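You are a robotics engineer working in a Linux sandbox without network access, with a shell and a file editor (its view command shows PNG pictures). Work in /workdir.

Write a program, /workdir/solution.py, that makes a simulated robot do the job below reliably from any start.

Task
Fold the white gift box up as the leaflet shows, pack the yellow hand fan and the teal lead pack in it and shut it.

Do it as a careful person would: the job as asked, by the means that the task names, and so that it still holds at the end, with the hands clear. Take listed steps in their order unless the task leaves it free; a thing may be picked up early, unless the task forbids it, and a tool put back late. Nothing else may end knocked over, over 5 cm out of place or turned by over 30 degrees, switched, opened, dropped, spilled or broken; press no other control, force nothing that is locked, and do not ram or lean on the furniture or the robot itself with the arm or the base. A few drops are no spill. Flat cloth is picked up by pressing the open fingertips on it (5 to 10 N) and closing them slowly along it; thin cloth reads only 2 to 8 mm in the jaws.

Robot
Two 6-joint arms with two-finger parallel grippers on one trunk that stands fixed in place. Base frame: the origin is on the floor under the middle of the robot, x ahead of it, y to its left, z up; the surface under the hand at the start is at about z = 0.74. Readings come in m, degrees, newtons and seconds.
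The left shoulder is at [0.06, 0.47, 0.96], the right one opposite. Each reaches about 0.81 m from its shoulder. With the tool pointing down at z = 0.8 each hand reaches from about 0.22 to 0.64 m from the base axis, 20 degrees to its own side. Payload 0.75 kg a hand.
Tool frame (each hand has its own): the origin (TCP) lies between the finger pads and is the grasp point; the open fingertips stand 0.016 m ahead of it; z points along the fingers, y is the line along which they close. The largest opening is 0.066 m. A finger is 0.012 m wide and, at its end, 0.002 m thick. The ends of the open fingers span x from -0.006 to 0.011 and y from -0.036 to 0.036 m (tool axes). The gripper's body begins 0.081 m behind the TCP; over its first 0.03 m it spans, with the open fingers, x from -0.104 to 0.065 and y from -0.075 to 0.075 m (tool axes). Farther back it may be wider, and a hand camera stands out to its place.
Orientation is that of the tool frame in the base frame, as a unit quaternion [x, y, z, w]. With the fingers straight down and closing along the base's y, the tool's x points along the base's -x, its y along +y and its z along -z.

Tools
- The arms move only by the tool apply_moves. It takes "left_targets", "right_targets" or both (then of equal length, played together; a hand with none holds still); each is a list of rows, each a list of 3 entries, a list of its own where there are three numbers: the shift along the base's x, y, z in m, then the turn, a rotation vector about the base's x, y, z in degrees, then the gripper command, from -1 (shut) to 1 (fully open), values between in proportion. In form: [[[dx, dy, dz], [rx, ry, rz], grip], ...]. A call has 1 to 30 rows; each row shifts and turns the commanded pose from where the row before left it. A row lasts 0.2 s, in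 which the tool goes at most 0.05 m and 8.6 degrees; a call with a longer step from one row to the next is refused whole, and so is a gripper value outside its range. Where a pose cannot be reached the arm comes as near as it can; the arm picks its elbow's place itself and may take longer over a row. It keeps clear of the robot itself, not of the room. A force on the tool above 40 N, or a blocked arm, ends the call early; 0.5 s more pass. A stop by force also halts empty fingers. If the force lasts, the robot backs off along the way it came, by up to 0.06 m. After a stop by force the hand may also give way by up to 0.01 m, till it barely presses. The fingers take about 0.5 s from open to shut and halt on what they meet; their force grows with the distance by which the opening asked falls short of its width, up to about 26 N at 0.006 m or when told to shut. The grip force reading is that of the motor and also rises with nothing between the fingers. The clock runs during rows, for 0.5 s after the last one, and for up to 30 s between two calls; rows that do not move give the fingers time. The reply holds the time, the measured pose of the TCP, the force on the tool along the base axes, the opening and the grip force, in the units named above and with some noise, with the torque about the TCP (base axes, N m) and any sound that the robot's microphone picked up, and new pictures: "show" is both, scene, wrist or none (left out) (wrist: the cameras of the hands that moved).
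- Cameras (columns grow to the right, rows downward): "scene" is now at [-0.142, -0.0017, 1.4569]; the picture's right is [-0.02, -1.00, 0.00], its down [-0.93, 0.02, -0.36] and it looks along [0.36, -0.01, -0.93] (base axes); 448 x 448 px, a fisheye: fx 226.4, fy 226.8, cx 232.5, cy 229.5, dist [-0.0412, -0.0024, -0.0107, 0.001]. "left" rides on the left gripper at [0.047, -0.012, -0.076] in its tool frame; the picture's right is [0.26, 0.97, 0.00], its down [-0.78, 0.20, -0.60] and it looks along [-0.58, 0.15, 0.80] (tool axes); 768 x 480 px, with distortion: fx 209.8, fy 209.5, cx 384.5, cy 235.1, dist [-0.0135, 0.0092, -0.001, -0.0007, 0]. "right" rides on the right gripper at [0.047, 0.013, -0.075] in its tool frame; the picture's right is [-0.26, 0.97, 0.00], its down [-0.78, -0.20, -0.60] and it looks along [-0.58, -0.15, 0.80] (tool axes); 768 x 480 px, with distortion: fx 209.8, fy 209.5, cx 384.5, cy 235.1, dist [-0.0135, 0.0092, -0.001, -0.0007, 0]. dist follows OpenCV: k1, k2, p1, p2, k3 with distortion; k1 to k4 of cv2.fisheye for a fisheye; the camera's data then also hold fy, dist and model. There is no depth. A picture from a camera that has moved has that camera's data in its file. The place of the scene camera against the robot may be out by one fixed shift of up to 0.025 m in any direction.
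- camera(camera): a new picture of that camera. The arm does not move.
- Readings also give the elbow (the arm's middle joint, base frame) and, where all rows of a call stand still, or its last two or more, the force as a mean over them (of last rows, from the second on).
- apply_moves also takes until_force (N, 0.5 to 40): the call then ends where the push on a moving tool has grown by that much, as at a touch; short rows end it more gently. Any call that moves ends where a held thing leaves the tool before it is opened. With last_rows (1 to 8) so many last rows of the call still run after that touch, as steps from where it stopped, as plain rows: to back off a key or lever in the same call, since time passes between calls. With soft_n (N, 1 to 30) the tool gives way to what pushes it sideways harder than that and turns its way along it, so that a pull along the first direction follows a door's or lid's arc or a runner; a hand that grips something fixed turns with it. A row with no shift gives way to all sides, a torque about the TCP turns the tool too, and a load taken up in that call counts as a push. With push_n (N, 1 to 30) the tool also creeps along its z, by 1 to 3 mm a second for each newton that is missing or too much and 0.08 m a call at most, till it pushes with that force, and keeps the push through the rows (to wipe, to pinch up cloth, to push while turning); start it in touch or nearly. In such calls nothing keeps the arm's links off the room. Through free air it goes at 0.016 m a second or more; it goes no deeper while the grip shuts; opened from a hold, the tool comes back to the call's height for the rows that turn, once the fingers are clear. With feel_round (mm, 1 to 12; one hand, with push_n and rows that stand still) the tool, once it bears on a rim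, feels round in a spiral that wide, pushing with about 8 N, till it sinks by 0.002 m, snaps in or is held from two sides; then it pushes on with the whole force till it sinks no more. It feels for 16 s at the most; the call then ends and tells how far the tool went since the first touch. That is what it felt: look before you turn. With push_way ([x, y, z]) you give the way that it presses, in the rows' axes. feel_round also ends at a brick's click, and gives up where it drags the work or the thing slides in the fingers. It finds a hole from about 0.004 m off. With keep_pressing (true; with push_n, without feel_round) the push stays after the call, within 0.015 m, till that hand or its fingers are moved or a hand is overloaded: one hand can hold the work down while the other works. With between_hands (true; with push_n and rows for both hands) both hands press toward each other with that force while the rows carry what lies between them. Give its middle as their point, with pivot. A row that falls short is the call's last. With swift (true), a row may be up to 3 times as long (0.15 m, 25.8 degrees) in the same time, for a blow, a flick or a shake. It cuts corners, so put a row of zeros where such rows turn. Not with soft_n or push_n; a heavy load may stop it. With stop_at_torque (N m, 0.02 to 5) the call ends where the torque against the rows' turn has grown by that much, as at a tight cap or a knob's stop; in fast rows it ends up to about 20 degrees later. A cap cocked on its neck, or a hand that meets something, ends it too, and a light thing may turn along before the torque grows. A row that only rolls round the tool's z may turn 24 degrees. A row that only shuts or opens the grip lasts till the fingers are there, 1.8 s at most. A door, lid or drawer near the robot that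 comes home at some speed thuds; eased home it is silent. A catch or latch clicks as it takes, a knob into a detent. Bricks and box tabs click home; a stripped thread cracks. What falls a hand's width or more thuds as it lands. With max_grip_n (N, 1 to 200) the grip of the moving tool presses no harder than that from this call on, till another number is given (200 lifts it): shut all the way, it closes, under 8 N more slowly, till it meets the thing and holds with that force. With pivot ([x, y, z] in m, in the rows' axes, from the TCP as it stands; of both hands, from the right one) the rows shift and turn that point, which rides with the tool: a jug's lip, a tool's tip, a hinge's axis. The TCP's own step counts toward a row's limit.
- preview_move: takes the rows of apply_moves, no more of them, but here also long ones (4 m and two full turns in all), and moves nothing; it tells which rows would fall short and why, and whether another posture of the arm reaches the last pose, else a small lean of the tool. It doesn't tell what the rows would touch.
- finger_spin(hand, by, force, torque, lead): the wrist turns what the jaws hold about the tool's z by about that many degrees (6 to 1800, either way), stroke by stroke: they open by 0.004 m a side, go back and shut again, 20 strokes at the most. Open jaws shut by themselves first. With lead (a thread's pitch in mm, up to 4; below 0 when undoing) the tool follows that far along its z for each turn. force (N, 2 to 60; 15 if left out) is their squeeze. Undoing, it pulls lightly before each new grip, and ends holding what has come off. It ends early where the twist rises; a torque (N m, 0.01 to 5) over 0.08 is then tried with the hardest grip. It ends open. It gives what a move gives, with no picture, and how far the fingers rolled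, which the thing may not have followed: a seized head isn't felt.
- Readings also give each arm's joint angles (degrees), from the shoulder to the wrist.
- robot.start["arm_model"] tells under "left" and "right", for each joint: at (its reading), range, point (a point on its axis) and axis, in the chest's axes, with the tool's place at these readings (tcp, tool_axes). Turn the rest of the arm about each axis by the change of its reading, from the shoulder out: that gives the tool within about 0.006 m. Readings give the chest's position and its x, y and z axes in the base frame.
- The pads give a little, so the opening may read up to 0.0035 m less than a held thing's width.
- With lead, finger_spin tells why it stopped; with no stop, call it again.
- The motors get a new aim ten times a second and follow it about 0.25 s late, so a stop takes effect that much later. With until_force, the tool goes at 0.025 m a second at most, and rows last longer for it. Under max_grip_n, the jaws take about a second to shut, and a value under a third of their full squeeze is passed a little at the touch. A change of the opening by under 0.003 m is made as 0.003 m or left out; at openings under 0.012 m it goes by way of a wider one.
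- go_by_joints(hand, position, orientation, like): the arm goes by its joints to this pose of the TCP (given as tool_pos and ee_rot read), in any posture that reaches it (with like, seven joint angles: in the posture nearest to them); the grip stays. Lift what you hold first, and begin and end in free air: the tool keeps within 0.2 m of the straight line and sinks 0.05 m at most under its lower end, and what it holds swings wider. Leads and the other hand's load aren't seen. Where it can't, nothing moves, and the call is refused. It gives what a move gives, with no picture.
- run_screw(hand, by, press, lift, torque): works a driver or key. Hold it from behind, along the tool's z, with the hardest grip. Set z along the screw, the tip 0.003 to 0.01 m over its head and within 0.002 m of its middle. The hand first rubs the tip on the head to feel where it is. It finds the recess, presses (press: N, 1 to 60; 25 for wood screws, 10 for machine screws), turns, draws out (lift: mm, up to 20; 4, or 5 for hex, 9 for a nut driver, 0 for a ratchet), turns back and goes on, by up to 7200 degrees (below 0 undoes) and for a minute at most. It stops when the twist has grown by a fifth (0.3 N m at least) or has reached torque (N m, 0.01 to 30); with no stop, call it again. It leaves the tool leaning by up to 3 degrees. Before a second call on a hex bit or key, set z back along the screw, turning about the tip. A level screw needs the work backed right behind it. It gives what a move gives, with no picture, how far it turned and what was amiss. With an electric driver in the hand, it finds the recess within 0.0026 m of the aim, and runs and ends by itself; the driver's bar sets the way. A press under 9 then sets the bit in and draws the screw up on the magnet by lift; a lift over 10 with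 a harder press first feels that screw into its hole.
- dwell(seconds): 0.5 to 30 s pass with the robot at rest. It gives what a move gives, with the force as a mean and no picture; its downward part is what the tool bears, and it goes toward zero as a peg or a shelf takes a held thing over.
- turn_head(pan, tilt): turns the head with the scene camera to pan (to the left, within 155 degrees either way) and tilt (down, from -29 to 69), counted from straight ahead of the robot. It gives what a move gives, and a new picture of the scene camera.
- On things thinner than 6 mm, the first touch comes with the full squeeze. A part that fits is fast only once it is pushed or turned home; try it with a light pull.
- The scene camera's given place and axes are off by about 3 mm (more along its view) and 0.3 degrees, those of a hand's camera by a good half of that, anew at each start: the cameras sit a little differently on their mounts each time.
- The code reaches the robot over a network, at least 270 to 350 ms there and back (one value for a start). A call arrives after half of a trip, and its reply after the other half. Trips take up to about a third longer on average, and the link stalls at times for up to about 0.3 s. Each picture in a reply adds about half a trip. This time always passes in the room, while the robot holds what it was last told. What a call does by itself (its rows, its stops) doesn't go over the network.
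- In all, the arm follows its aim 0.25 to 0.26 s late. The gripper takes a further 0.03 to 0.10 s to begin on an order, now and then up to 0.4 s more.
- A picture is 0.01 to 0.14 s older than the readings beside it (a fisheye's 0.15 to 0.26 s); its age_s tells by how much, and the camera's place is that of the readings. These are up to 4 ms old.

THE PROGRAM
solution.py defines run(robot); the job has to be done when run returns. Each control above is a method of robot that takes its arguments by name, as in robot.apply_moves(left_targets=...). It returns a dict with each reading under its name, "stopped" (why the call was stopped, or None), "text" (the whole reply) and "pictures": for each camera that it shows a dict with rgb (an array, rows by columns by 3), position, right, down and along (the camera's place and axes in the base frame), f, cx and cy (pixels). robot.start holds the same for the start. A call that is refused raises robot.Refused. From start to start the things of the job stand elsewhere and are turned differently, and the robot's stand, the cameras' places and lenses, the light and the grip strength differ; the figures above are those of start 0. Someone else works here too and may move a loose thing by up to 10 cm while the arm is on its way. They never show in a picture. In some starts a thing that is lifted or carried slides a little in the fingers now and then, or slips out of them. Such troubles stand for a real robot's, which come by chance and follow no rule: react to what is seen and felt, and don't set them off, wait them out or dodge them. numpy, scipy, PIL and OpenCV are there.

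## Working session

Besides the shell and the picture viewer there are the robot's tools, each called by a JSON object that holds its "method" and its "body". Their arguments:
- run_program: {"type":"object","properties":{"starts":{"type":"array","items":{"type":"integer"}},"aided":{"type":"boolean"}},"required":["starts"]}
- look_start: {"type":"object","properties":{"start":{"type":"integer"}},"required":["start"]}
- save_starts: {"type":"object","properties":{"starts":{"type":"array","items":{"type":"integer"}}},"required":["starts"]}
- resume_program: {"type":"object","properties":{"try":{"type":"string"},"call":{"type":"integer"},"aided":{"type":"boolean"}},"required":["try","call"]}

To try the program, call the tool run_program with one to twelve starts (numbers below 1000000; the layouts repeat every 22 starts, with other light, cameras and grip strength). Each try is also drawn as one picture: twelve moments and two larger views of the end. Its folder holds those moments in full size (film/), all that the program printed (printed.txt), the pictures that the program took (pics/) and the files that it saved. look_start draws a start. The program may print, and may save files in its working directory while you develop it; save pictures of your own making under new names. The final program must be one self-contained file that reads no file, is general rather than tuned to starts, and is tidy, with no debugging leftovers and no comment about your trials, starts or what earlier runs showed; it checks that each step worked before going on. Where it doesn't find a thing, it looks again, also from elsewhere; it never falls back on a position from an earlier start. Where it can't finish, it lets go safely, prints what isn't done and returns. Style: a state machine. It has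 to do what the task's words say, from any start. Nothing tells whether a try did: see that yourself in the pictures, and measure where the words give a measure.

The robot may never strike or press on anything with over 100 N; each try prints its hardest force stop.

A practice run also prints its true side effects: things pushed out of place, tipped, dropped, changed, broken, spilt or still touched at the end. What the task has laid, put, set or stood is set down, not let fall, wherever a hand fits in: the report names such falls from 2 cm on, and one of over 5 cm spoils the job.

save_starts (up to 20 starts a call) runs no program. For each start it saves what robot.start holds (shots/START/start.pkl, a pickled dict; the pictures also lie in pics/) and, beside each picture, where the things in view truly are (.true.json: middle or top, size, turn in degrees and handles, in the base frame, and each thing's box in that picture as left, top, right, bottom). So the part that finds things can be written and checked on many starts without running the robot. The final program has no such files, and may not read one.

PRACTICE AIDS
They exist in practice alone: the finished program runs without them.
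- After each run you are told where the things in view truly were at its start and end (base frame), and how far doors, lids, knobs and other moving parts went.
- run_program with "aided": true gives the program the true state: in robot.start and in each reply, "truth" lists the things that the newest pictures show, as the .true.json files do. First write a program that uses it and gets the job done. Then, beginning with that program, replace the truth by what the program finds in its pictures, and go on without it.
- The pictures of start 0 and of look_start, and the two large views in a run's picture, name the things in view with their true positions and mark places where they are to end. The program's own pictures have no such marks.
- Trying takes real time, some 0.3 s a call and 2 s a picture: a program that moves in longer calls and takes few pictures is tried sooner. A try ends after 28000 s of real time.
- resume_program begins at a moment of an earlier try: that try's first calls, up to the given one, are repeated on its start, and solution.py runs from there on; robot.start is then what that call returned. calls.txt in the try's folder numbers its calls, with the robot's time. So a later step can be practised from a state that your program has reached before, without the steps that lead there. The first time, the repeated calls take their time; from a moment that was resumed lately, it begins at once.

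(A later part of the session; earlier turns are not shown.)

```bash
cd /workdir && cat dev/p4_move.py dev/p5_hands.py
```

```text
# ---------------------------------------------------------------- moving

class Trouble(Exception):
    """A step did not go as it should."""


class Pose:
    """Middle of the fingertips, tool axes, opening of the jaws, and the force that the tips are to exert."""

    def __init__(self, tip, axes, gap=0.0, force=(0, 0, 0)):
        self.tip, self.axes, self.gap, self.force = np.array(tip, float), axes, gap, np.array(force, float)

    def but(self, by=(0, 0, 0), **changes):
        pose = Pose(**{**vars(self), **changes})
        pose.tip = pose.tip + by
        return pose

    def toward(self, goal, share):
        turn = to_matrix(to_vector(goal.axes @ self.axes.T) * share)
        return Pose(self.tip + (goal.tip - self.tip) * share, turn @ self.axes,
                    self.gap + (goal.gap - self.gap) * share, self.force + (goal.force - self.force) * share)

    def joints(self, hand, near=None):
        return inverse(hand, self.tip - self.axes @ TIP, self.axes, near)


def levers(hand, q):
    """Torque about each joint (N m) for each newton at the fingertips."""
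    elbow, wrist, R, axes = chain(hand, q)
    tip = wrist + R @ (TIP + [0, 0, WRIST])
    return np.cross(axes, tip - np.array([shoulder(hand)] * 2 + [elbow] + [wrist] * 3)) / 1000


class Arms:
    """Moves the fingertips to true poses, allowing for the soft joints and the errors of their readings."""

    STIFFNESS = np.radians([43, 265, 227, 10, 37, 10])      # N m a degree
    FRICTION = np.array([0.1, 4.6, 1.3, 0.04, 0.15, 0.04])  # N m

    def __init__(self, robot):
        self.robot, self.reply, self.sight = robot, robot.start, Sight()
        self.aim, self.goal, self.lean = {}, {}, {}
        self.trim = {hand: np.zeros(6) for hand in HANDS}
        for hand in HANDS:
            self.take_over(hand, self.gap(hand))

    def call(self, control, **arguments):
        reply = getattr(self.robot, control)(**arguments)
        self.reply = {**self.reply, 'pictures': {}, **reply}
        return self.reply

    def read_pose(self, hand):
        return np.array(self.reply[hand + '_tool_pos']) * 1000, Rotation.from_quat(self.reply[hand + '_ee_rot']).as_matrix()

    def offsets(self, hand):
        return self.sight.error[hand][:6]

    def joints(self, hand):
        q = joint_readings(self.reply, hand)
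        exact = inverse(hand, *self.read_pose(hand), q)
        return (q if exact is None or np.abs(exact - q).max() > 2 else exact) + self.offsets(hand)

    def gap(self, hand):
        return self.reply[hand + '_width'] * 1000

    def pose(self, hand):
        p, R = forward(hand, self.joints(hand))
        return Pose(p + R @ TIP, R, self.gap(hand))

    def felt(self, hand):
        """The force that the fingertips exert, from how far the joints have given way."""
        q = self.joints(hand) - self.offsets(hand)
        aim = inverse(hand, *self.aim[hand], q)
        torque = (aim - self.trim[hand] - motor_aim(hand, q, self.lean[hand])) * self.STIFFNESS
        return np.linalg.lstsq(levers(hand, q) / self.FRICTION[:, None], torque / self.FRICTION, rcond=None)[0]

    def take_over(self, hand, gap):
        self.aim[hand], self.goal[hand], self.lean[hand] = self.read_pose(hand), self.pose(hand).but(gap=gap), np.zeros(6)

    def jump(self, hand, pose):
        """Goes to a pose by the joints, which also puts the robot's aim and ours in step again."""
        now = self.joints(hand)
        q = pose.joints(hand, now)
        self.aim[hand] = p, R = self._aim(hand, pose, q)
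        self.call('go_by_joints', hand=hand, position=(p / 1000).tolist(), orientation=Rotation.from_matrix(R).as_quat().tolist(),
                  like=np.insert(q - self.offsets(hand), 2, 0).tolist())
        self.goal[hand] = pose

    def _aim(self, hand, pose, q):
        aim = motor_aim(hand, q - self.offsets(hand), self.lean[hand]) + self.trim[hand]
        return forward(hand, aim + levers(hand, q) @ pose.force / self.STIFFNESS)

    def _row(self, hand, pose, q):
        """The row that takes the aim on to pose, and the joints there."""
        after = pose.joints(hand, q)
        if after is None:
            raise Trouble(f'the {hand} hand cannot reach {pose.tip.round()}')
        self.lean[hand] = np.clip(self.lean[hand] + (after - q) / 0.04, -1, 1)
        p, R = self._aim(hand, pose, after)
        shift, turn = p - self.aim[hand][0], to_vector(R @ self.aim[hand][1].T)
        share = min(1, 49 / (np.linalg.norm(shift) + 1e-9), 8.5 / (np.linalg.norm(turn) + 1e-9))
        self.aim[hand] = (self.aim[hand][0] + shift * share, to_matrix(turn * share) @ self.aim[hand][1])
        return [(shift * share / 1000).tolist(), (turn * share).tolist(), float(np.clip(pose.gap / 33 - 1, -1, 1))], after

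    def move(self, paths, step=30, turn=7, rest=0, show='none', **options):
        """Takes each hand in paths through its poses, by at most step mm and turn degrees in 0.2 s."""
        paths = {hand: path if isinstance(path, list) else [path] for hand, path in paths.items()}
        rows = {hand: [] for hand in paths}
        q = {hand: self.goal[hand].joints(hand, self.joints(hand)) for hand in paths}
        for i in range(max(map(len, paths.values()))):
            legs = {hand: (self.goal[hand], path[min(i, len(path) - 1)]) for hand, path in paths.items()}
            count = 1 + int(max(max(np.linalg.norm(b.tip - a.tip) / step, np.linalg.norm(b.force - a.force) / 4,
                                    np.linalg.norm(to_vector(b.axes @ a.axes.T)) / turn) for a, b in legs.values()) - 1e-6)
            for hand, (a, b) in legs.items():
                for k in range(1, count + 1):
                    row, q[hand] = self._row(hand, a.toward(b, k / count), q[hand])
                    rows[hand].append(row)
                self.goal[hand] = b
        for hand in paths:
            rows[hand] += [[[0, 0, 0], [0, 0, 0], rows[hand][-1][2]]] * rest
        total = len(rows[hand])
        for first in range(0, total, 30):
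            targets = {hand + '_targets': rows[hand][first:first + 30] for hand in paths}
            self.call('apply_moves', show=show if first + 30 >= total else 'none', **targets, **options)
            if self.reply['stopped'] or 'out of reach' in self.reply['text']:
                self.recover(paths)
                return False
        return True

    def recover(self, moved):
        """After a stop, which makes both arms go slack: those that moved stay put, the other takes up its goal again."""
        why = self.reply['stopped']
        goals = {hand: self.pose(hand).but(gap=self.goal[hand].gap) if hand in moved else self.goal[hand] for hand in HANDS}
        for hand in sorted(HANDS, key=lambda hand: hand in moved):
            self.jump(hand, goals[hand])
        self.reply['stopped'] = why

    def settle(self, *hands):
        """In free air: learns what the joints fall short by, and makes up for it from now on."""
        for hand in hands:
            q = self.joints(hand)
            self.trim[hand] = self.trim[hand] + 0.7 * (self.goal[hand].joints(hand, q) - q)

    def view(self, camera):
        if camera not in self.reply['pictures']:
            self.call('camera', camera=camera)
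        view = View(camera, self.reply)
        view.locate(self.sight.error[camera])
        return view


# ---------------------------------------------------------------- working on the box
# Places and directions are given in the box's frame for the left hand, and mirrored for the right.

X, Y = np.array([1.0, 0.0, 0.0]), np.array([0.0, 1.0, 0.0])
OPEN = 66.0


def lean(inward=0, ahead=0):
    """The way the fingers point: down, but turned toward the other hand and toward the lid."""
    return rot_x(-inward) @ rot_y(-ahead) @ -UP


def arc(hinge, out, angle, radius):
    """The point at that radius on a panel that lay along `out` and has been folded up by angle."""
    return hinge + (out * cos(angle) + UP * sin(angle)) * radius


def stretched(hand, pose):
    q = pose.joints(hand)
    return q is None or q[2] < 34 or q[1] > 66


class Hands(Arms):
    """Poses and small moves at the box."""

    def __init__(self, robot):
        super().__init__(robot)
        self.box = None
        self.headroom = 120.0

    def mirror(self, hand):
        return self.box.axes * [1, SIDE[hand], 1]

    def local(self, hand, point):
        return self.box.local(point) * [1, SIDE[hand], 1]

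    def at(self, hand, point, along=-UP, closing=Y, gap=0, finger=0, force=(0, 0, 0), frame=None):
        """A pose with the point between the fingertips, or at the one on the side `finger` (1 or -1) of closing."""
        R, origin = frame or (self.box.axes, self.box.point(0, 0, 0))
        M = R * [1, SIDE[hand], 1]
        axes = tool_axes(M @ along, M @ closing * SIDE[hand])
        return Pose(origin + M @ point - axes[:, 1] * SIDE[hand] * finger * gap / 2, axes, gap, self.mirror(hand) @ force)

    def overhead(self, hand, pose):
        """The pose raised over everything on the table, and drawn in as far as the arm needs."""
        pose = pose.but(tip=[*pose.tip[:2], max(pose.tip[2], TABLE + self.headroom)], force=(0, 0, 0))
        while stretched(hand, pose):
            pose = pose.but(unit(shoulder(hand) - pose.tip) * [8, 8, 0])
        return pose

    def travel(self, goals, **options):
        """Takes each hand up, across by its joints, and down to its goal."""
        paths = {}
        for hand, goal in goals.items():
            ends = [self.overhead(hand, pose) for pose in (self.goal[hand], goal)]
            a, b = (pose.joints(hand) for pose in ends)
            paths[hand] = [ends[0]]
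            for share in np.linspace(0, 1, 5)[1:]:
                p, R = forward(hand, a + (b - a) * share)
                paths[hand].append(self.overhead(hand, Pose(p + R @ TIP, R, goal.gap)))
            paths[hand].append(goal)
        self.sure(self.move(paths, step=45, turn=8.3, **options))

    def sure(self, moved):
        if not moved:
            raise Trouble('a move was stopped: ' + str(self.reply['stopped']))

    def aside(self, hand):
        """A pose out of the other hand's way, with the box in the camera's view."""
        return self.at(hand, [10, 200, self.headroom + 20], lean(10), Y - 0.15 * X, OPEN)

    def hold(self, hand, x, y, along, closing=Y, brace=(0, 0, 0)):
        """Presses the box on the table with the shut fingertips; brace is a side force against the other hand's."""
        pose = self.at(hand, [x, y, CARD + 1.5], along, closing)
        while stretched(hand, pose):
            pose = pose.but(axes=to_matrix(2 * unit(np.cross(UP, shoulder(hand) - pose.tip))) @ pose.axes)
        self.travel({hand: pose.but(8 * UP)})
        self.settle(hand)
        self.sure(self.move({hand: [pose, pose.but(force=-13 * UP), pose.but(force=self.mirror(hand) @ brace - 13 * UP)]}, step=4))

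    def let_go(self, hand):
        """Lifts a hand that holds the box down and takes it aside."""
        pose = self.pose(hand).but(gap=self.goal[hand].gap)
        self.sure(self.move({hand: [pose, pose.but(15 * UP), self.overhead(hand, pose)]}))
        self.travel({hand: self.aside(hand)}, rest=1, show='wrist')

    def scoop(self, hand, hinge, out, length, tilt=8, depth=24):
        """Lifts a flat panel by its edge with the pad of one open finger, and pinches it upright.

        Gives a maker of poses for that finger on the panel's arc. A try that slips leaves the edge a
        little raised, which gives the next one a better purchase."""
        def finger(angle, radius, push=0, down=0, gap=OPEN, tilt=tilt):
            force = -arc(0, out, angle, push) - down * UP
            return self.at(hand, arc(centre, out, angle, radius), -arc(0, out, 90 - tilt, 1), out, gap, 1, force)

        for _ in range(4):
            centre = np.array([*hinge, 0.0])
            self.travel({hand: finger(0, length + 3.5).but(8 * UP)})
            self.settle(hand)
            self.sure(self.move({hand: [finger(0, length + 3.5), finger(0, length + 3.5, down=2.5), finger(0, length, 4, 2)]}, step=4, rest=2))
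            pose = self.pose(hand)
            touch = self.local(hand, pose.tip + pose.axes[:, 1] * SIDE[hand] * OPEN / 2) - centre
            self.note('edge', touch)
            centre = centre + touch @ UP * UP + np.clip(touch @ out - length, -2, 2) * out
            self.sure(self.move({hand: [finger(0, length, 3.5, 1)] + [finger(angle, length, 3) for angle in (0, 3, 15, 27, 39, 51, 63)]}))
            self.sure(self.move({hand: [finger(72, length - 4), finger(80, length - 24), finger(83, length - depth, gap=26)]}, step=10, rest=1))
            self.sure(self.move({hand: finger(87, length - depth, gap=0, tilt=3)}, step=10, rest=3))
            if self.gap(hand) > 0.4:
                return finger
            self.note('MISSED')
        raise Trouble(f'the {hand} hand could not lift a panel off the table')

    def look(self, cameras, doubt=None, place=(20, 20, 8)):
        """Fits the box's place, and the folds named in doubt, to new pictures."""
        views = [self.view(camera) for camera in cameras]
        return self.sight.fit(views, self.box, (25, 15, 8, 4, 3), place, doubt)

    def note(self, *what):
        pass
```

```bash
cd /workdir && cat dev/p6_job.py dev/b5.py dev/dbg.py mr
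```

```text
# ---------------------------------------------------------------- the job

SIDE_HINGE = np.array([0, HALF_L, CARD / 2])
TWIST = {'back': 157, 'front': 133}
WORK_X = 390.0      # the box stands this far ahead, so that the front wall clears the robot's trunk


class Job(Hands):

    def survey(self):
        for hand in HANDS:
            self.jump(hand, Pose([330, SIDE[hand] * 330, 960], rot_z(-SIDE[hand] * 45) @ tool_axes(-UP, Y), OPEN))
        self.call('turn_head', pan=0, tilt=62)
        views = [self.view('scene')]
        self.box = find_blank(views[0])
        middle = np.clip(self.box.place[1], -60, 60)
        for x, y, z, inward, ahead, spin in ((330, 200, 900, 0, 0, 80), (420, 130, 880, 35, 20, 40),
                                             (380, 130, 860, 10, -10, 0), (310, 130, 850, 30, 0, 50)):
            self.move({hand: Pose([x, middle + s * y, z], rot_x(-s * inward) @ rot_y(-ahead) @ rot_z(-s * spin) @ tool_axes(-UP, Y), OPEN)
                       for hand, s in SIDE.items()}, rest=1, show='wrist')
            views += [self.view(hand) for hand in HANDS]
        for hand in HANDS:
            own = [view for view in views if view.name == hand]
            self.sight.fingertips[hand] = (own[0], fingertip_pixels(own))
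        self.sight.fit(views, self.box, (40, 30, 20, 12, 6, 3, 3), learn=True)
        for hand in HANDS:
            self.goal[hand] = self.pose(hand).but(gap=OPEN)

    def crease_wing(self, hand):
        """Scoops a wing off the table and irons it onto the lid, so that it stands up by itself."""
        finger = self.scoop(hand, (190, 110), Y, 65.5)
        self.sure(self.move({hand: [finger(88, 42, gap=30)] + [finger(angle, 42, gap=36) for angle in (100, 120, 140, 158)] + [finger(172, 42, down=3, gap=36)]}, step=12, rest=1))
        self.sure(self.move({hand: [finger(*at, gap=50) for at in ((150, 46), (125, 62), (105, 85), (85, 105))]}, step=20, rest=2, show='wrist'))
        self.box.folds[hand + ' wing'] = 92

    def wing_grip(self, hand, back=0, lid=0, wing=88, gap=0, out=0, force=(0, 0, 0), place=None):
        """The pose that holds a wing, with the back wall at one angle and the lid at another to the table."""
        box = Box(self.box.place if place is None else place, {**self.box.folds, 'back': back, 'lid': lid - back, hand + ' wing': wing})
        along = -X * sin(6) - Y * cos(6)
        self.shape = box
        return self.at(hand, [181, 135, 0] - along * out, along, -UP, gap, 0, force, box.frames()[hand + ' wing'])

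    def pinch_wing(self, hand, back=0, lid=0):
        self.travel({hand: self.wing_grip(hand, back, lid, 88, 50, 55)})
        self.sure(self.move({hand: [self.wing_grip(hand, back, lid, 88, 50), self.wing_grip(hand, back, lid)]}, step=15, rest=3))
        if self.gap(hand) < 0.4:
            raise Trouble(f'the {hand} wing is not in the jaws')

    def release_wing(self, hand, back=0, lid=0):
        self.sure(self.move({hand: [self.wing_grip(hand, back, lid, 88, 40), self.wing_grip(hand, back, lid, 88, 40, 45)]}, step=15))

    def carry(self, hand, place, back=0, lid=0):
        places = [self.box.place + (np.array(place) - self.box.place) * share for share in np.linspace(0, 1, 5)]
        self.sure(self.move({hand: [self.wing_grip(hand, back, lid, place=p) for p in places]}, step=10, turn=3, rest=1))
        self.box.place = places[-1]

    def wings(self):
        hand = 'left' if self.box.place[2] > 0 else 'right'
        other = self.far = OTHER[hand]
        self.travel({hand: self.aside(hand)})
        self.hold(other, 70, 30, lean(28, 12))
        self.crease_wing(hand)
        self.pinch_wing(hand)
        self.let_go(other)
        self.carry(hand, [290, 0, 0])
        self.release_wing(hand)
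        self.look([other])
        self.hold(hand, 70, 30, lean(24, 12))
        self.crease_wing(other)

    def back_wall(self):
        hand, other = self.far, OTHER[self.far]

        def grip(back, lid, wing, bend=0, press=0):
            force = (UP * cos(back) - X * sin(back)) * bend - arc(0, X, back, press)
            return self.wing_grip(hand, back, lid, wing, force=force)

        def presser(back, lid):
            return self.at(other, arc(arc(np.array([HALF_W, 70, CARD + 2]), X, back, HEIGHT), X, lid, 12), lean(14))

        self.pinch_wing(hand)
        self.hold(other, -6, 25, lean(14))
        for p in [grip(20, 20, 70, 1), grip(45, 42, 45, 1), grip(65, 45, 35, 1.5), grip(45, 5, 35), grip(45, -5, 40),
                  grip(70, 0, 50, 2, 2), grip(92, 5, 60, 2.5, 2), grip(106, 10, 70, 2.5, 2)]:
            self.sure(self.move({hand: p}, step=8, turn=4, rest=1, show='wrist'))
        self.sure(self.move({other: [self.pose(other).but(gap=0), presser(150, 26).but(95 * UP)]}))
        self.sure(self.move({hand: [grip(130, 18, 80, 2, 1), grip(150, 26, 88, 2.5)]}, step=8, turn=4))
        self.sure(self.move({other: presser(150, 26).but(4 * UP)}, rest=1, show='wrist'))
        for down in (6, 12, 18):
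            self.sure(self.move({hand: grip(164, 31, 88, 1), other: presser(164, 31).but(force=-down * UP)}, step=6, rest=2, show='wrist'))
        self.sure(self.move({hand: grip(155, 28, 88, 2), other: presser(150, 26).but(20 * UP)}))
        self.travel({other: self.aside(other)})
        self.sure(self.move({hand: [grip(145, 22, 88, 1.8), grip(120, 12, 88, 1), grip(88, 3, 88)]}, step=10, rest=1))
        self.carry(hand, [WORK_X + 8, 0, 0], 82, 3)
        self.sure(self.move({hand: grip(86, 3, 88)}, step=10, rest=1))
        self.release_wing(hand, 86, 3)
        self.headroom = 175
        self.travel({hand: self.aside(hand) for hand in HANDS}, rest=1, show='wrist')
        self.box.folds.update({'back': 85, 'lid': -80, 'left back ear': -22, 'right back ear': -22})
        self.look(HANDS, {'back': 8, 'lid': 8, 'left wing': 8, 'right wing': 8, 'left back ear': 10, 'right back ear': 10})

    def front_wall(self):
        hand, other = 'right', 'left'
        self.hold(other, 40, 36, lean(10, 2), -X, -2 * X)
        self.scoop(hand, (-53.5, 55), -X, 75, tilt=5)

        def pusher(angle, y=76, radius=56, down=0):
            self.shape = Box(self.box.place, {**self.box.folds, 'front': min(angle, 165)})
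            point = arc(np.array([-53.5, y, 0]), -X, angle, radius) - arc(0, -X, angle + 90, 2)
            return self.at(hand, point, lean(8, 12), -X, 30, 1, -down * UP)

        self.sure(self.move({hand: [pusher(86, 55), pusher(86)] + [pusher(angle) for angle in (100, 120, 140, 155)] + [pusher(166, down=7)]}, step=10, rest=1, show='wrist'))
        for down in (12, 18):
            self.sure(self.move({hand: pusher(166, down=down)}, rest=2, show='wrist'))
        self.sure(self.move({hand: [pusher(145), pusher(120), pusher(95), pusher(85, radius=95)]}, step=12))
        self.box.folds.update({'front': 84, 'left front ear': -25, 'right front ear': -25})
        self.travel({hand: self.aside(hand)}, rest=1, show='wrist')
        self.let_go(other)
        self.look(HANDS, {'front': 8, 'back': 8, 'lid': 8, **{f'{h} {w} ear': 10 for h in HANDS for w in ('front', 'back')}})

    def ear_grip(self, hand, wall, ear, slant=88, gap=0, out=0, force=(0, 0, 0)):
        """The pose that holds an ear from above, with the ear and its wall at these angles."""
        s = 1 if wall == 'back' else -1
        self.shape = Box(self.box.place, {**self.box.folds, wall: slant, f'{hand} {wall} ear': ear})
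        along = -s * X * cos(12) - Y * sin(12)
        point = np.array([s * (HALF_W + 49), 149, 0]) + s * X * out
        return self.at(hand, point, along, -UP * s, gap, 0, force, self.shape.frames()[f'{hand} {wall} ear'])

    def ears(self, wall):
        """Pinches both ears of a wall from above and twists them in."""
        slant, rest = self.box.folds[wall], 0.59 * (TWIST[wall] - 12)

        def grip(hand, *angles, **more):
            return self.ear_grip(hand, wall, *angles, **more)

        start = {hand: self.box.folds[f'{hand} {wall} ear'] for hand in HANDS}
        self.travel({hand: grip(hand, start[hand], slant, 36, 45) for hand in HANDS})
        self.settle(*HANDS)
        self.sure(self.move({hand: [grip(hand, start[hand], slant, 36), grip(hand, start[hand], slant)] for hand in HANDS}, step=12, rest=3))
        if min(map(self.gap, HANDS)) < 0.4:
            raise Trouble(f'an ear of the {wall} wall is not in the jaws')
        self.sure(self.move({hand: [grip(hand, ear) for ear in np.linspace(start[hand], 80, 8)[1:]] for hand in HANDS}, rest=1, show='wrist'))
        for hand in HANDS:
            self.sure(self.move({hand: [grip(hand, ear) for ear in np.linspace(80, TWIST[wall], 5)[1:]]}, rest=1, show='wrist'))
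            self.sure(self.move({hand: [grip(hand, ear) for ear in np.linspace(TWIST[wall], rest, 4)[1:]]}))
        self.sure(self.move({hand: [grip(hand, rest, gap=22), grip(hand, rest, gap=22, out=45)] for hand in HANDS}, step=15, rest=1))
        self.travel({hand: self.aside(hand) for hand in HANDS}, rest=1, show='wrist')
        self.box.folds.update({f'{hand} {wall} ear': rest for hand in HANDS})
        self.look(HANDS, {'front': 8, 'back': 8, 'lid': 8, **{f'{h} {w} ear': 10 for h in HANDS for w in ('front', 'back')}})

    def squeeze_front_ears(self):
        """Straddles the front wall and its ears with both hands, and squeezes the ears flat against it."""
        def jaws(x, y, gap, z=48):
            return {hand: self.at(hand, [x, y, z], lean(8), -X, gap, 1) for hand in HANDS}

        def both(*steps):
            return {hand: [step[hand] for step in steps] for hand in HANDS}

        self.travel(jaws(-64, 158, 38))
        self.settle(*HANDS)
        self.sure(self.move(both(jaws(-64, 125, 38), jaws(-58, 98, 32), jaws(-55, 90, 11)), step=8, rest=3, show='wrist'))
        self.sure(self.move(both(jaws(-55, 98, 30), jaws(-55, 125, 32), jaws(-58, 150, 38)), step=8, rest=1))
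        self.travel({hand: self.aside(hand) for hand in HANDS}, rest=1, show='wrist')
        self.box.folds.update({hand + ' front ear': 88 for hand in HANDS})
        self.look(HANDS, {'front': 8, 'back': 8, 'lid': 8, **{f'{h} {w} ear': 10 for h in HANDS for w in ('front', 'back')}})

    def side_pose(self, hand, outer, top, inner, radius, gap=0, tool=None, finger=0, off=0, ahead=4, force=(0, 0, 0)):
        """A pose at the inner side wall, with the outer wall, the top strip and the inner wall at these angles to the table."""
        self.shape = Box(self.box.place, {**self.box.folds, hand + ' outer': outer, hand + ' top': top - outer, hand + ' inner': inner - top})
        point = arc(arc(arc(SIDE_HINGE, Y, outer, 75.1), Y, top, 4.7), Y, inner, radius) - arc(0, Y, inner + 90, off)
        tool = inner if tool is None else tool
        return self.at(hand, point, X * sin(ahead) - arc(0, Y, tool, 1), -arc(0, Y, tool + 90, 1), gap, finger, force)

    def crease_side(self, hand):
        """Creases the top of a side wall.

        The inner crease is the weaker one, so the jaws clamp it flat while the other is folded."""
        at = partial(self.side_pose, hand)
        self.hold(OTHER[hand], 0, 45, lean(10), -X, -1.5 * Y)
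        self.scoop(hand, (0, 198), Y, 73.5, tilt=5, depth=64)
        self.sure(self.move({hand: [at(*angles, 9) for angles in ((20, 28, 88), (45, 50, 89), (70, 72, 90), (89, 89, 90))]}, step=10, rest=1, show='wrist'))
        self.sure(self.move({hand: [at(89, 89, 90, radius, 14, finger=-1, off=1) for radius in (9, -6)]}, step=6, rest=1))
        self.sure(self.move({hand: at(88, 90, 90, -6)}, rest=3, show='wrist'))
        self.sure(self.move({hand: [at(outer, tool, tool, -6) for outer, tool in ((65, 92), (40, 96), (20, 100), (7, 104))]}, step=8, rest=1, show='wrist'))
        self.sure(self.move({hand: [at(25, 102, 102, -6), at(36, 100, 100, -6), at(36, 100, 100, -6, 20)]}, step=8, rest=1))
        self.sure(self.move({hand: at(36, 100, 100, 95, 36)}, step=15, rest=1, show='wrist'))

    def square_back(self, hand):
        """Holds the back wall upright by its ear."""
        slant, ear = self.box.folds['back'], self.box.folds[hand + ' back ear']
        self.travel({hand: self.ear_grip(hand, 'back', ear, slant, 36, 45)})
        self.settle(hand)
        self.sure(self.move({hand: [self.ear_grip(hand, 'back', ear, slant, 36), self.ear_grip(hand, 'back', ear, slant)]}, step=12, rest=3))
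        self.sure(self.move({hand: self.ear_grip(hand, 'back', 86, 91, force=-2 * UP)}, step=4, turn=3, rest=1, show='wrist'))

    def roll_side(self, hand):
        """Raises the outer wall with one finger, and with the other rolls the inner wall over the ears into the box."""
        def lifting(outer, radius=64, tool=35):
            self.shape = Box(self.box.place, {**self.box.folds, hand + ' outer': outer, hand + ' top': 51, hand + ' inner': 14})
            point = arc(SIDE_HINGE, Y, outer, radius) - arc(0, Y, outer + 90, 1)
            return self.at(hand, point, -arc(0, Y, tool, 1), -arc(0, Y, tool + 90, 1), OPEN, 1)

        def rolling(inner, tool, radius, ahead, slack=0):
            tip = self.local(hand, self.side_pose(hand, 90, 170, inner, radius, off=0.75).tip)
            return self.side_pose(hand, 90, 170, inner, radius, (119 + slack - tip[1]) / sin(tool), tool, -1, 0.75, ahead, -0.5 * Y)

        self.sure(self.move({hand: [self.side_pose(hand, 30, 81, 95, 105, 40, 60, 0, 20, 0), lifting(25, 130), lifting(25, 112)]}, step=15))
        self.sure(self.move({hand: [lifting(29, 80), lifting(45, 68), lifting(65), lifting(80), lifting(90, tool=40)]}, step=8, rest=1, show='wrist'))
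        for step in ((165, 42, 24, 0), (185, 50, 27, 4), (210, 64, 32, 9), (235, 80, 38, 15), (255, 88, 44, 15), (264, 90, 48, 15), (270, 90, 48, 15)):
            self.move({hand: rolling(*step)}, step=6, turn=4, rest=1, show='both') or self.move({hand: rolling(*step)}, step=6, turn=4, rest=1, show='both')
def body(m):
    h='left'; o='right'; m.quiet=False
    m.squeeze_front_ears(); m.crease_side(h)
    m.let_go(o); m.look([o],{'front':8,'back':8,'lid':8,'right back ear':8,'right front ear':8})
    m.square_back(o); m.roll_side(h)
    m.move({h:m.goal[h].but(gap=0)},rest=3,show='both')
    m.move({h:m.side_pose(h,90,180,270,48,30,90,0,-2,15)},rest=3,show='both')
import pickle,time,traceback,sys
np.set_printoptions(precision=1,suppress=True,linewidth=200)
def short(n): return n if ' ' not in n else ''.join(w[0] for w in n.split())
TN={'back wall':'back','front wall':'front','lid':'lid','tuck flap':'flap'}
for _h in HANDS:
    for a,b in(('front ear','front ear'),('back ear','back ear'),('lid wing','wing'),('outer wall','outer'),('wall top','top'),('inner wall','inner')): TN[_h+' '+a]=_h+' '+b
def caller():
    f=sys._getframe(2); n=[]
    while f and len(n)<2:
        if f.f_code.co_name[0]!='_' and f.f_code.co_name not in('move','call','sure','view','_row','note','<dictcomp>','<listcomp>','body','run','<module>','_run_code','_run_module_code','_run_module','run_path'): n.append(f.f_code.co_name[:10])
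        f=f.f_back
    return '<'.join(n)
class Dbg(Job):
    SKIP=('robot','reply','log','sight','goal','box','t0','n0','quiet','mute','shape','tt','last','tag','side_grip')
    def __init__(s,robot):
        s.n0=0; s.log=[]; s.tag=''; s.quiet=False; s.mute=False; s.tf={}; s.tb=None; s.last={}; s.tt={}; s.gauge=np.zeros(3)
        Job.__init__(s,robot); s.t0=time.time(); s.truth(robot.start)
    def truth(s,r):
        for t in r.get('truth') or []:
            n=t['name'].replace('white gift box','').strip(); s.tt[n]=t
            if 'now' in t: s.tf[TN.get(n,n)]=t['now']
            if n=='': s.tb=(round(t['centre'][0]*1000),round(t['centre'][1]*1000),t['yaw']+90,t.get('tilt'))
    def changes(s):
        now={short(k):round(v) for k,v in s.tf.items()}; now['box']=s.tb
        d={k:v for k,v in now.items() if (v!=s.last.get(k) if k=='box' else abs(v-s.last.get(k,0))>1)}; s.last.update(d)
        return ' '.join('%s=%s'%kv for kv in sorted(d.items())).replace(', ',',')
    def note(s,*a): print('  .',*a)
    def call(s,control,**a):
        r=Job.call(s,control,**a); s.truth(r); s.tag=caller()
        s.log.append(dict(tag=s.tag,control=control,r=r,goal={h:vars(g) for h,g in s.goal.items()},error=dict(s.sight.error),tf=dict(s.tf),tb=s.tb,tt=dict(s.tt),n=s.n0+len(s.log)+1,gauge=s.gauge,state=pickle.dumps(s.state())))
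        snd=[l for l in r['text'].split('\n') if 'sound' in l or 'click' in l or 'hear' in l or 'reach' in l]
        if snd or r['stopped']: print('  !!',s.n0+len(s.log),r['stopped'],snd)
        return r
    def move(s,paths,**k):
        ok=Job.move(s,paths,**k); c=s.changes() if s.tb else ''; t=''
        for h in paths:
            if s.box is None: break
            p=s.pose(h); e=(p.tip-s.goal[h].tip)@s.mirror(h)
            if not s.quiet and('travel' not in s.tag or np.abs(e).max()>6): t+=' %s e%s'%(h[0],e.round().astype(int))+(' w%.1f'%p.gap if s.goal[h].gap<10 and p.gap>.3 else '')
        if t or(c and not s.mute): print('#%d'%(s.n0+len(s.log)),s.tag+t,'|',c)
        return ok
    def survey(s):
        q=s.quiet; s.quiet=True; r=Job.survey(s); s.quiet=q
        if s.tb: s.gauge=s.box.place-s.tb[:3]
        print('box',s.box.place,'gauge',s.gauge); return r
    def look(s,cameras,doubt=None,*a,**k):
        n=Job.look(s,cameras,doubt,*a,**k)
        if s.log: s.log[-1]['state']=pickle.dumps(s.state())
        print('  look',s.n0+len(s.log),'t%.0f'%s.reply['time_s'],s.box.place.round(),'err',s.box.place-s.gauge-s.tb[:3] if s.tb else '',sum(n.values()),' '.join('%s=%.0f/%.0f(%d)'%(short(f),s.box.folds[f],s.tf.get(f,np.nan),n[f]) for f in doubt or {})); return n
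    def state(s):
        d={k:v for k,v in vars(s).items() if k not in s.SKIP}
        d.update(goal={h:vars(g) for h,g in s.goal.items()},error=s.sight.error,box=s.box and vars(s.box)); return d
    def restore(s,blob,n):
        import base64
        d=pickle.loads(base64.b64decode(blob)); s.n0=n
        s.goal={h:Pose(**g) for h,g in d.pop('goal').items()}; s.sight.error=d.pop('error'); s.box=Box(**d.pop('box')); vars(s).update(d); s.changes()
    def done(s):
        if s.log: s.log[-1]['state']=pickle.dumps(s.state())
        pickle.dump(s.log,open('log.pkl','wb')); print('real %.0f'%(time.time()-s.t0),s.tb,' '.join('%s=%.0f'%(short(n),v) for n,v in sorted(s.tf.items()) if abs(v)>1))
def run(robot):
    m=Dbg(robot)
    if 'STATE' in globals(): m.restore(*STATE)
    try: body(m)
    except Exception: print(traceback.format_exc().strip().split('\n')[-1][:200],[f.name+':%d'%f.lineno for f in traceback.extract_tb(sys.exc_info()[2])][1:])
    finally: m.done()
#!/bin/bash
# mr BODY [RUN CALL] : build with the debug harness, optionally from a saved moment
cd /workdir/dev; ST=""
if [ -n "$2" ]; then python3 state.py $2 $3; ST=st.py; fi
../mk p[1-9]_*.py $ST dbg.py $1.py
```

```bash
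cd /workdir && cat dev/p1_arm.py dev/p2_box.py
```

```text
"""Fold the white gift box, pack the hand fan and the lead pack in it, and shut it."""
from functools import partial

import cv2
import numpy as np
from scipy.spatial.transform import Rotation

# ---------------------------------------------------------------- geometry and kinematics
# Lengths are in mm and angles in degrees throughout; only the robot's own calls use metres.

HANDS = ('left', 'right')
SIDE = {'left': 1, 'right': -1}
OTHER = {'left': 'right', 'right': 'left'}
TABLE = 740.0
UP = np.array([0.0, 0.0, 1.0])
TIP = np.array([2.5, 0.0, 16.0])            # middle of the shut fingertips in the tool frame
UPPER_ARM = np.array([59.55, 0.0, 300.0])
FOREARM, WRIST = 300.0, 199.8
JOINT_MIN = np.array([-175, -104, 14, -175, -105, -175])
JOINT_MAX = np.array([175, 70, 178, 175, 126, 175])


def sin(a):
    return np.sin(np.radians(a))


def cos(a):
    return np.cos(np.radians(a))


def atan2(y, x):
    return np.degrees(np.arctan2(y, x))


def wrap(a):
    return (a + 180) % 360 - 180


def unit(v):
    v = np.asarray(v, float)
    return v / (np.linalg.norm(v, axis=-1, keepdims=True) + 1e-12)


def rot_x(a):
    return np.array([[1, 0, 0], [0, cos(a), -sin(a)], [0, sin(a), cos(a)]])


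def rot_y(a):
    return np.array([[cos(a), 0, sin(a)], [0, 1, 0], [-sin(a), 0, cos(a)]])


def rot_z(a):
    return np.array([[cos(a), -sin(a), 0], [sin(a), cos(a), 0], [0, 0, 1]])


def to_matrix(v):
    return Rotation.from_rotvec(v, degrees=True).as_matrix()


def to_vector(R):
    return Rotation.from_matrix(R).as_rotvec(degrees=True)


def tool_axes(along, closing):
    """Tool orientation with the fingers along one direction and closing as near as can be along another."""
    z = unit(along)
    y = unit(closing - z * np.dot(closing, z))
    return np.array([np.cross(y, z), y, z]).T


def shoulder(hand):
    return np.array([60.0, 470.0 * SIDE[hand], 960.0])


def chain(hand, q):
    """Elbow, wrist, tool orientation and the six joint axes."""
    s = SIDE[hand]
    waist = rot_z(-s * q[0])
    upper = waist @ rot_y(q[1])
    fore = upper @ rot_y(q[2])
    rolled = fore @ rot_z(-s * q[3])
    R = rolled @ rot_y(q[4]) @ rot_z(-s * q[5])
    elbow = shoulder(hand) + upper @ UPPER_ARM
    axes = [-s * UP, waist[:, 1], waist[:, 1], -s * fore[:, 2], rolled[:, 1], -s * R[:, 2]]
    return elbow, elbow + fore[:, 2] * FOREARM, R, axes


def forward(hand, q):
    _, wrist, R, _ = chain(hand, q)
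    return wrist + R[:, 2] * WRIST, R


def inverse(hand, p, R, near=None):
    """Joint angles for a TCP pose, with the wrist bent as at `near` or else down; None if it is out of reach."""
    s = SIDE[hand]
    w = p - R[:, 2] * WRIST - shoulder(hand)
    upper, offset = np.linalg.norm(UPPER_ARM), atan2(UPPER_ARM[0], UPPER_ARM[2])
    c = (w @ w - upper ** 2 - FOREARM ** 2) / (2 * upper * FOREARM)
    if abs(c) > 1:
        return None
    bend, waist = np.degrees(np.arccos(c)), atan2(w[1], w[0])
    lift = atan2(np.hypot(w[0], w[1]), w[2]) - atan2(FOREARM * sin(bend), upper + FOREARM * c) - offset
    M = (rot_z(waist) @ rot_y(lift + bend + offset)).T @ R
    pitch = np.degrees(np.arccos(np.clip(M[2, 2], -1, 1)))
    roll, spin = -s * atan2(M[1, 2], M[0, 2]), -s * atan2(M[2, 1], -M[2, 0])
    arm = [-s * waist, lift, bend + offset]
    postures = [np.array(arm + [roll, pitch, spin]), np.array(arm + [wrap(roll + 180), -pitch, wrap(spin + 180)])]
    return postures[0] if near is None else min(postures, key=lambda q: np.abs(q - near).sum())


def motor_aim(hand, q, lean):
    """The aim under which the soft joints come to rest at q; lean (-1 to 1) is the way each one last turned."""
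    elbow, wrist, R, axes = chain(hand, q)
    origins = [shoulder(hand)] * 2 + [elbow] + [wrist] * 3
    weights = (((origins[0] + elbow) / 2, 7.8, 2), ((elbow + wrist) / 2, 7.8, 3), (wrist + R[:, 2] * 80, 8.8, 6))
    load = np.array([sum(axes[j] @ np.cross(at - origins[j], -UP) * n for at, n, upto in weights if j < upto)
                     for j in range(6)]) / 1000
    friction = np.array([0.11, 0.15 + 0.14 * abs(load[1]), 0.33, 0.13, 0.23, 0.18])
    return q + friction * lean - load * [0, 0.19, 0.13, 0.6, 0.3, 0]


# ---------------------------------------------------------------- the box
# Box frame: origin under the middle of the floor, x toward the lid, y to the left.

CARD = 1.5
HALF_W, HALF_L, HEIGHT = 53.5, 118.2, 75.0


def _panels():
    """name -> (parent, point on the hinge, way the flat panel runs from the hinge, outline)."""
    def both(half):
        return half + [(x, -y) for x, y in half[::-1]]

    ear = [(126.5, 116), (124.5, 139), (112.5, 164), (58, 164), (55.3, 160), (55.3, 116)]
    wing = [(229, 110), (204, 175.5), (175, 175.5), (158, 165), (146, 152), (136, 137), (131, 123), (129.5, 110)]
    panels = {
        'floor': (None, (0, 0), (0, 0), both([(-53.5, 118.2), (53.5, 118.2)])),
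        'front': ('floor', (-53.5, 0), (-1, 0), both([(-128.5, 116), (-53.5, 116)])),
        'back': ('floor', (53.5, 0), (1, 0), both([(53.5, 116), (128.5, 116)])),
        'lid': ('back', (128.5, 0), (1, 0), both([(128.5, 110), (233, 110)])),
        'flap': ('lid', (233, 0), (1, 0), both([(233, 106.5), (281, 106.5), (296, 100), (302.5, 85)])),
    }
    for hand, s in SIDE.items():
        for name, parent, y, outline in (
                ('front ear', 'front', 116, [(-x, y) for x, y in ear]),
                ('back ear', 'back', 116, ear),
                ('wing', 'lid', 110, wing),
                ('outer', 'floor', 118.2, [(-54, 118.2), (-54, 193.3), (54, 193.3), (54, 118.2)]),
                ('top', hand + ' outer', 193.3, [(-51.5, 193.3), (-51.5, 198), (51.5, 198), (51.5, 193.3)]),
                ('inner', hand + ' top', 198, [(-51, 198), (-48.5, 271.5), (48.5, 271.5), (51, 198)])):
            panels[hand + ' ' + name] = (parent, (0, s * y), (0, s), [(x, s * y) for x, y in outline])
    return {name: (parent, np.array([*hinge, 0.0]), np.array([*out, 0.0]), np.array(outline, float))
            for name, (parent, hinge, out, outline) in panels.items()}


PANELS = _panels()
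NAMES = list(PANELS)
FOLDS = NAMES[1:]


def _edge_samples():
    """Points along the panels' edges: panel number, place, outward direction and whether it is a cut edge."""
    rows = []
    for i, (parent, hinge, out, outline) in enumerate(PANELS.values()):
        children = [p for p in PANELS.values() if p[0] == NAMES[i]]
        for a, b in zip(outline, np.roll(outline, -1, axis=0)):
            length = np.linalg.norm(b - a)
            normal = unit([b[1] - a[1], a[0] - b[0]])
            normal *= np.sign(normal @ (a - outline.mean(0)))
            if length < 10:
                continue
            for t in np.arange(3, length - 2, 5) / length:
                at = a + t * (b - a)
                crease = any(abs((at - h[:2]) @ o[:2]) < 0.5 and o.any() for _, h, o, _ in children + [PANELS[NAMES[i]]])
                notch = at[0] < -128 and abs(at[1]) < 12
                tab = abs(at[1]) > 271 and 17 < abs(at[0]) < 39
                if not notch and not tab:
                    rows.append((i, *at, *normal, not crease))
    rows = np.array(rows)
    flat = np.zeros((len(rows), 1))
    return rows[:, 0].astype(int), np.c_[rows[:, 1:3], flat], np.c_[rows[:, 3:5], flat], rows[:, 5] > 0


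EDGE_PANEL, EDGE_AT, EDGE_OUT, EDGE_CUT = _edge_samples()


def lineage(name):
    return [name] + lineage(PANELS[name][0]) if name else []


CARRIES = np.array([[fold in lineage(name) for fold in FOLDS] for name in NAMES])


class Box:
    """Where the box lies (x, y, yaw) and how far each crease is folded."""

    def __init__(self, place, folds=None):
        self.place = np.array(place, float)
        self.folds = dict(folds or dict.fromkeys(FOLDS, 0.0))

    def copy(self):
        return Box(self.place, self.folds)

    @property
    def axes(self):
        return rot_z(self.place[2])

    def point(self, x, y, z):
        return self.axes @ [x, y, z] + [self.place[0], self.place[1], TABLE]

    def local(self, p):
        return (p - self.point(0, 0, 0)) @ self.axes

    def frames(self):
        """name -> (R, t) that takes a point of the flat blank's middle plane to the room."""
        frames = {'floor': (self.axes, self.point(0, 0, CARD / 2))}
        for name in FOLDS:
            parent, hinge, out, _ = PANELS[name]
            R, t = frames[parent]
            turn = (rot_y(-out[0] * self.folds[name]) if out[0] else rot_x(out[1] * self.folds[name]))
            frames[name] = (R @ turn, t + R @ (hinge - turn @ hinge))
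        return frames


def first_hit(frames, origin, through):
    """How far each ray from origin goes till it meets card, as a share of the way to its point `through`."""
    nearest = np.full(len(through), np.inf)
    for name, (R, t) in frames.items():
        start, way = (origin - t) @ R, (through - origin) @ R
        share = -start[2] / np.where(np.abs(way[:, 2]) < 1e-9, 1e-9, way[:, 2])
        at = start[:2] + share[:, None] * way[:, :2]
        outline = PANELS[name][3]
        side = np.roll(outline, -1, axis=0) - outline
        cross = side[:, 0] * (at[:, 1:] - outline[:, 1]) - side[:, 1] * (at[:, :1] - outline[:, 0])
        inside = ((cross >= 0).all(1) | (cross <= 0).all(1)) & (share > 0)
        nearest = np.where(inside, np.minimum(nearest, share), nearest)
    return nearest
```

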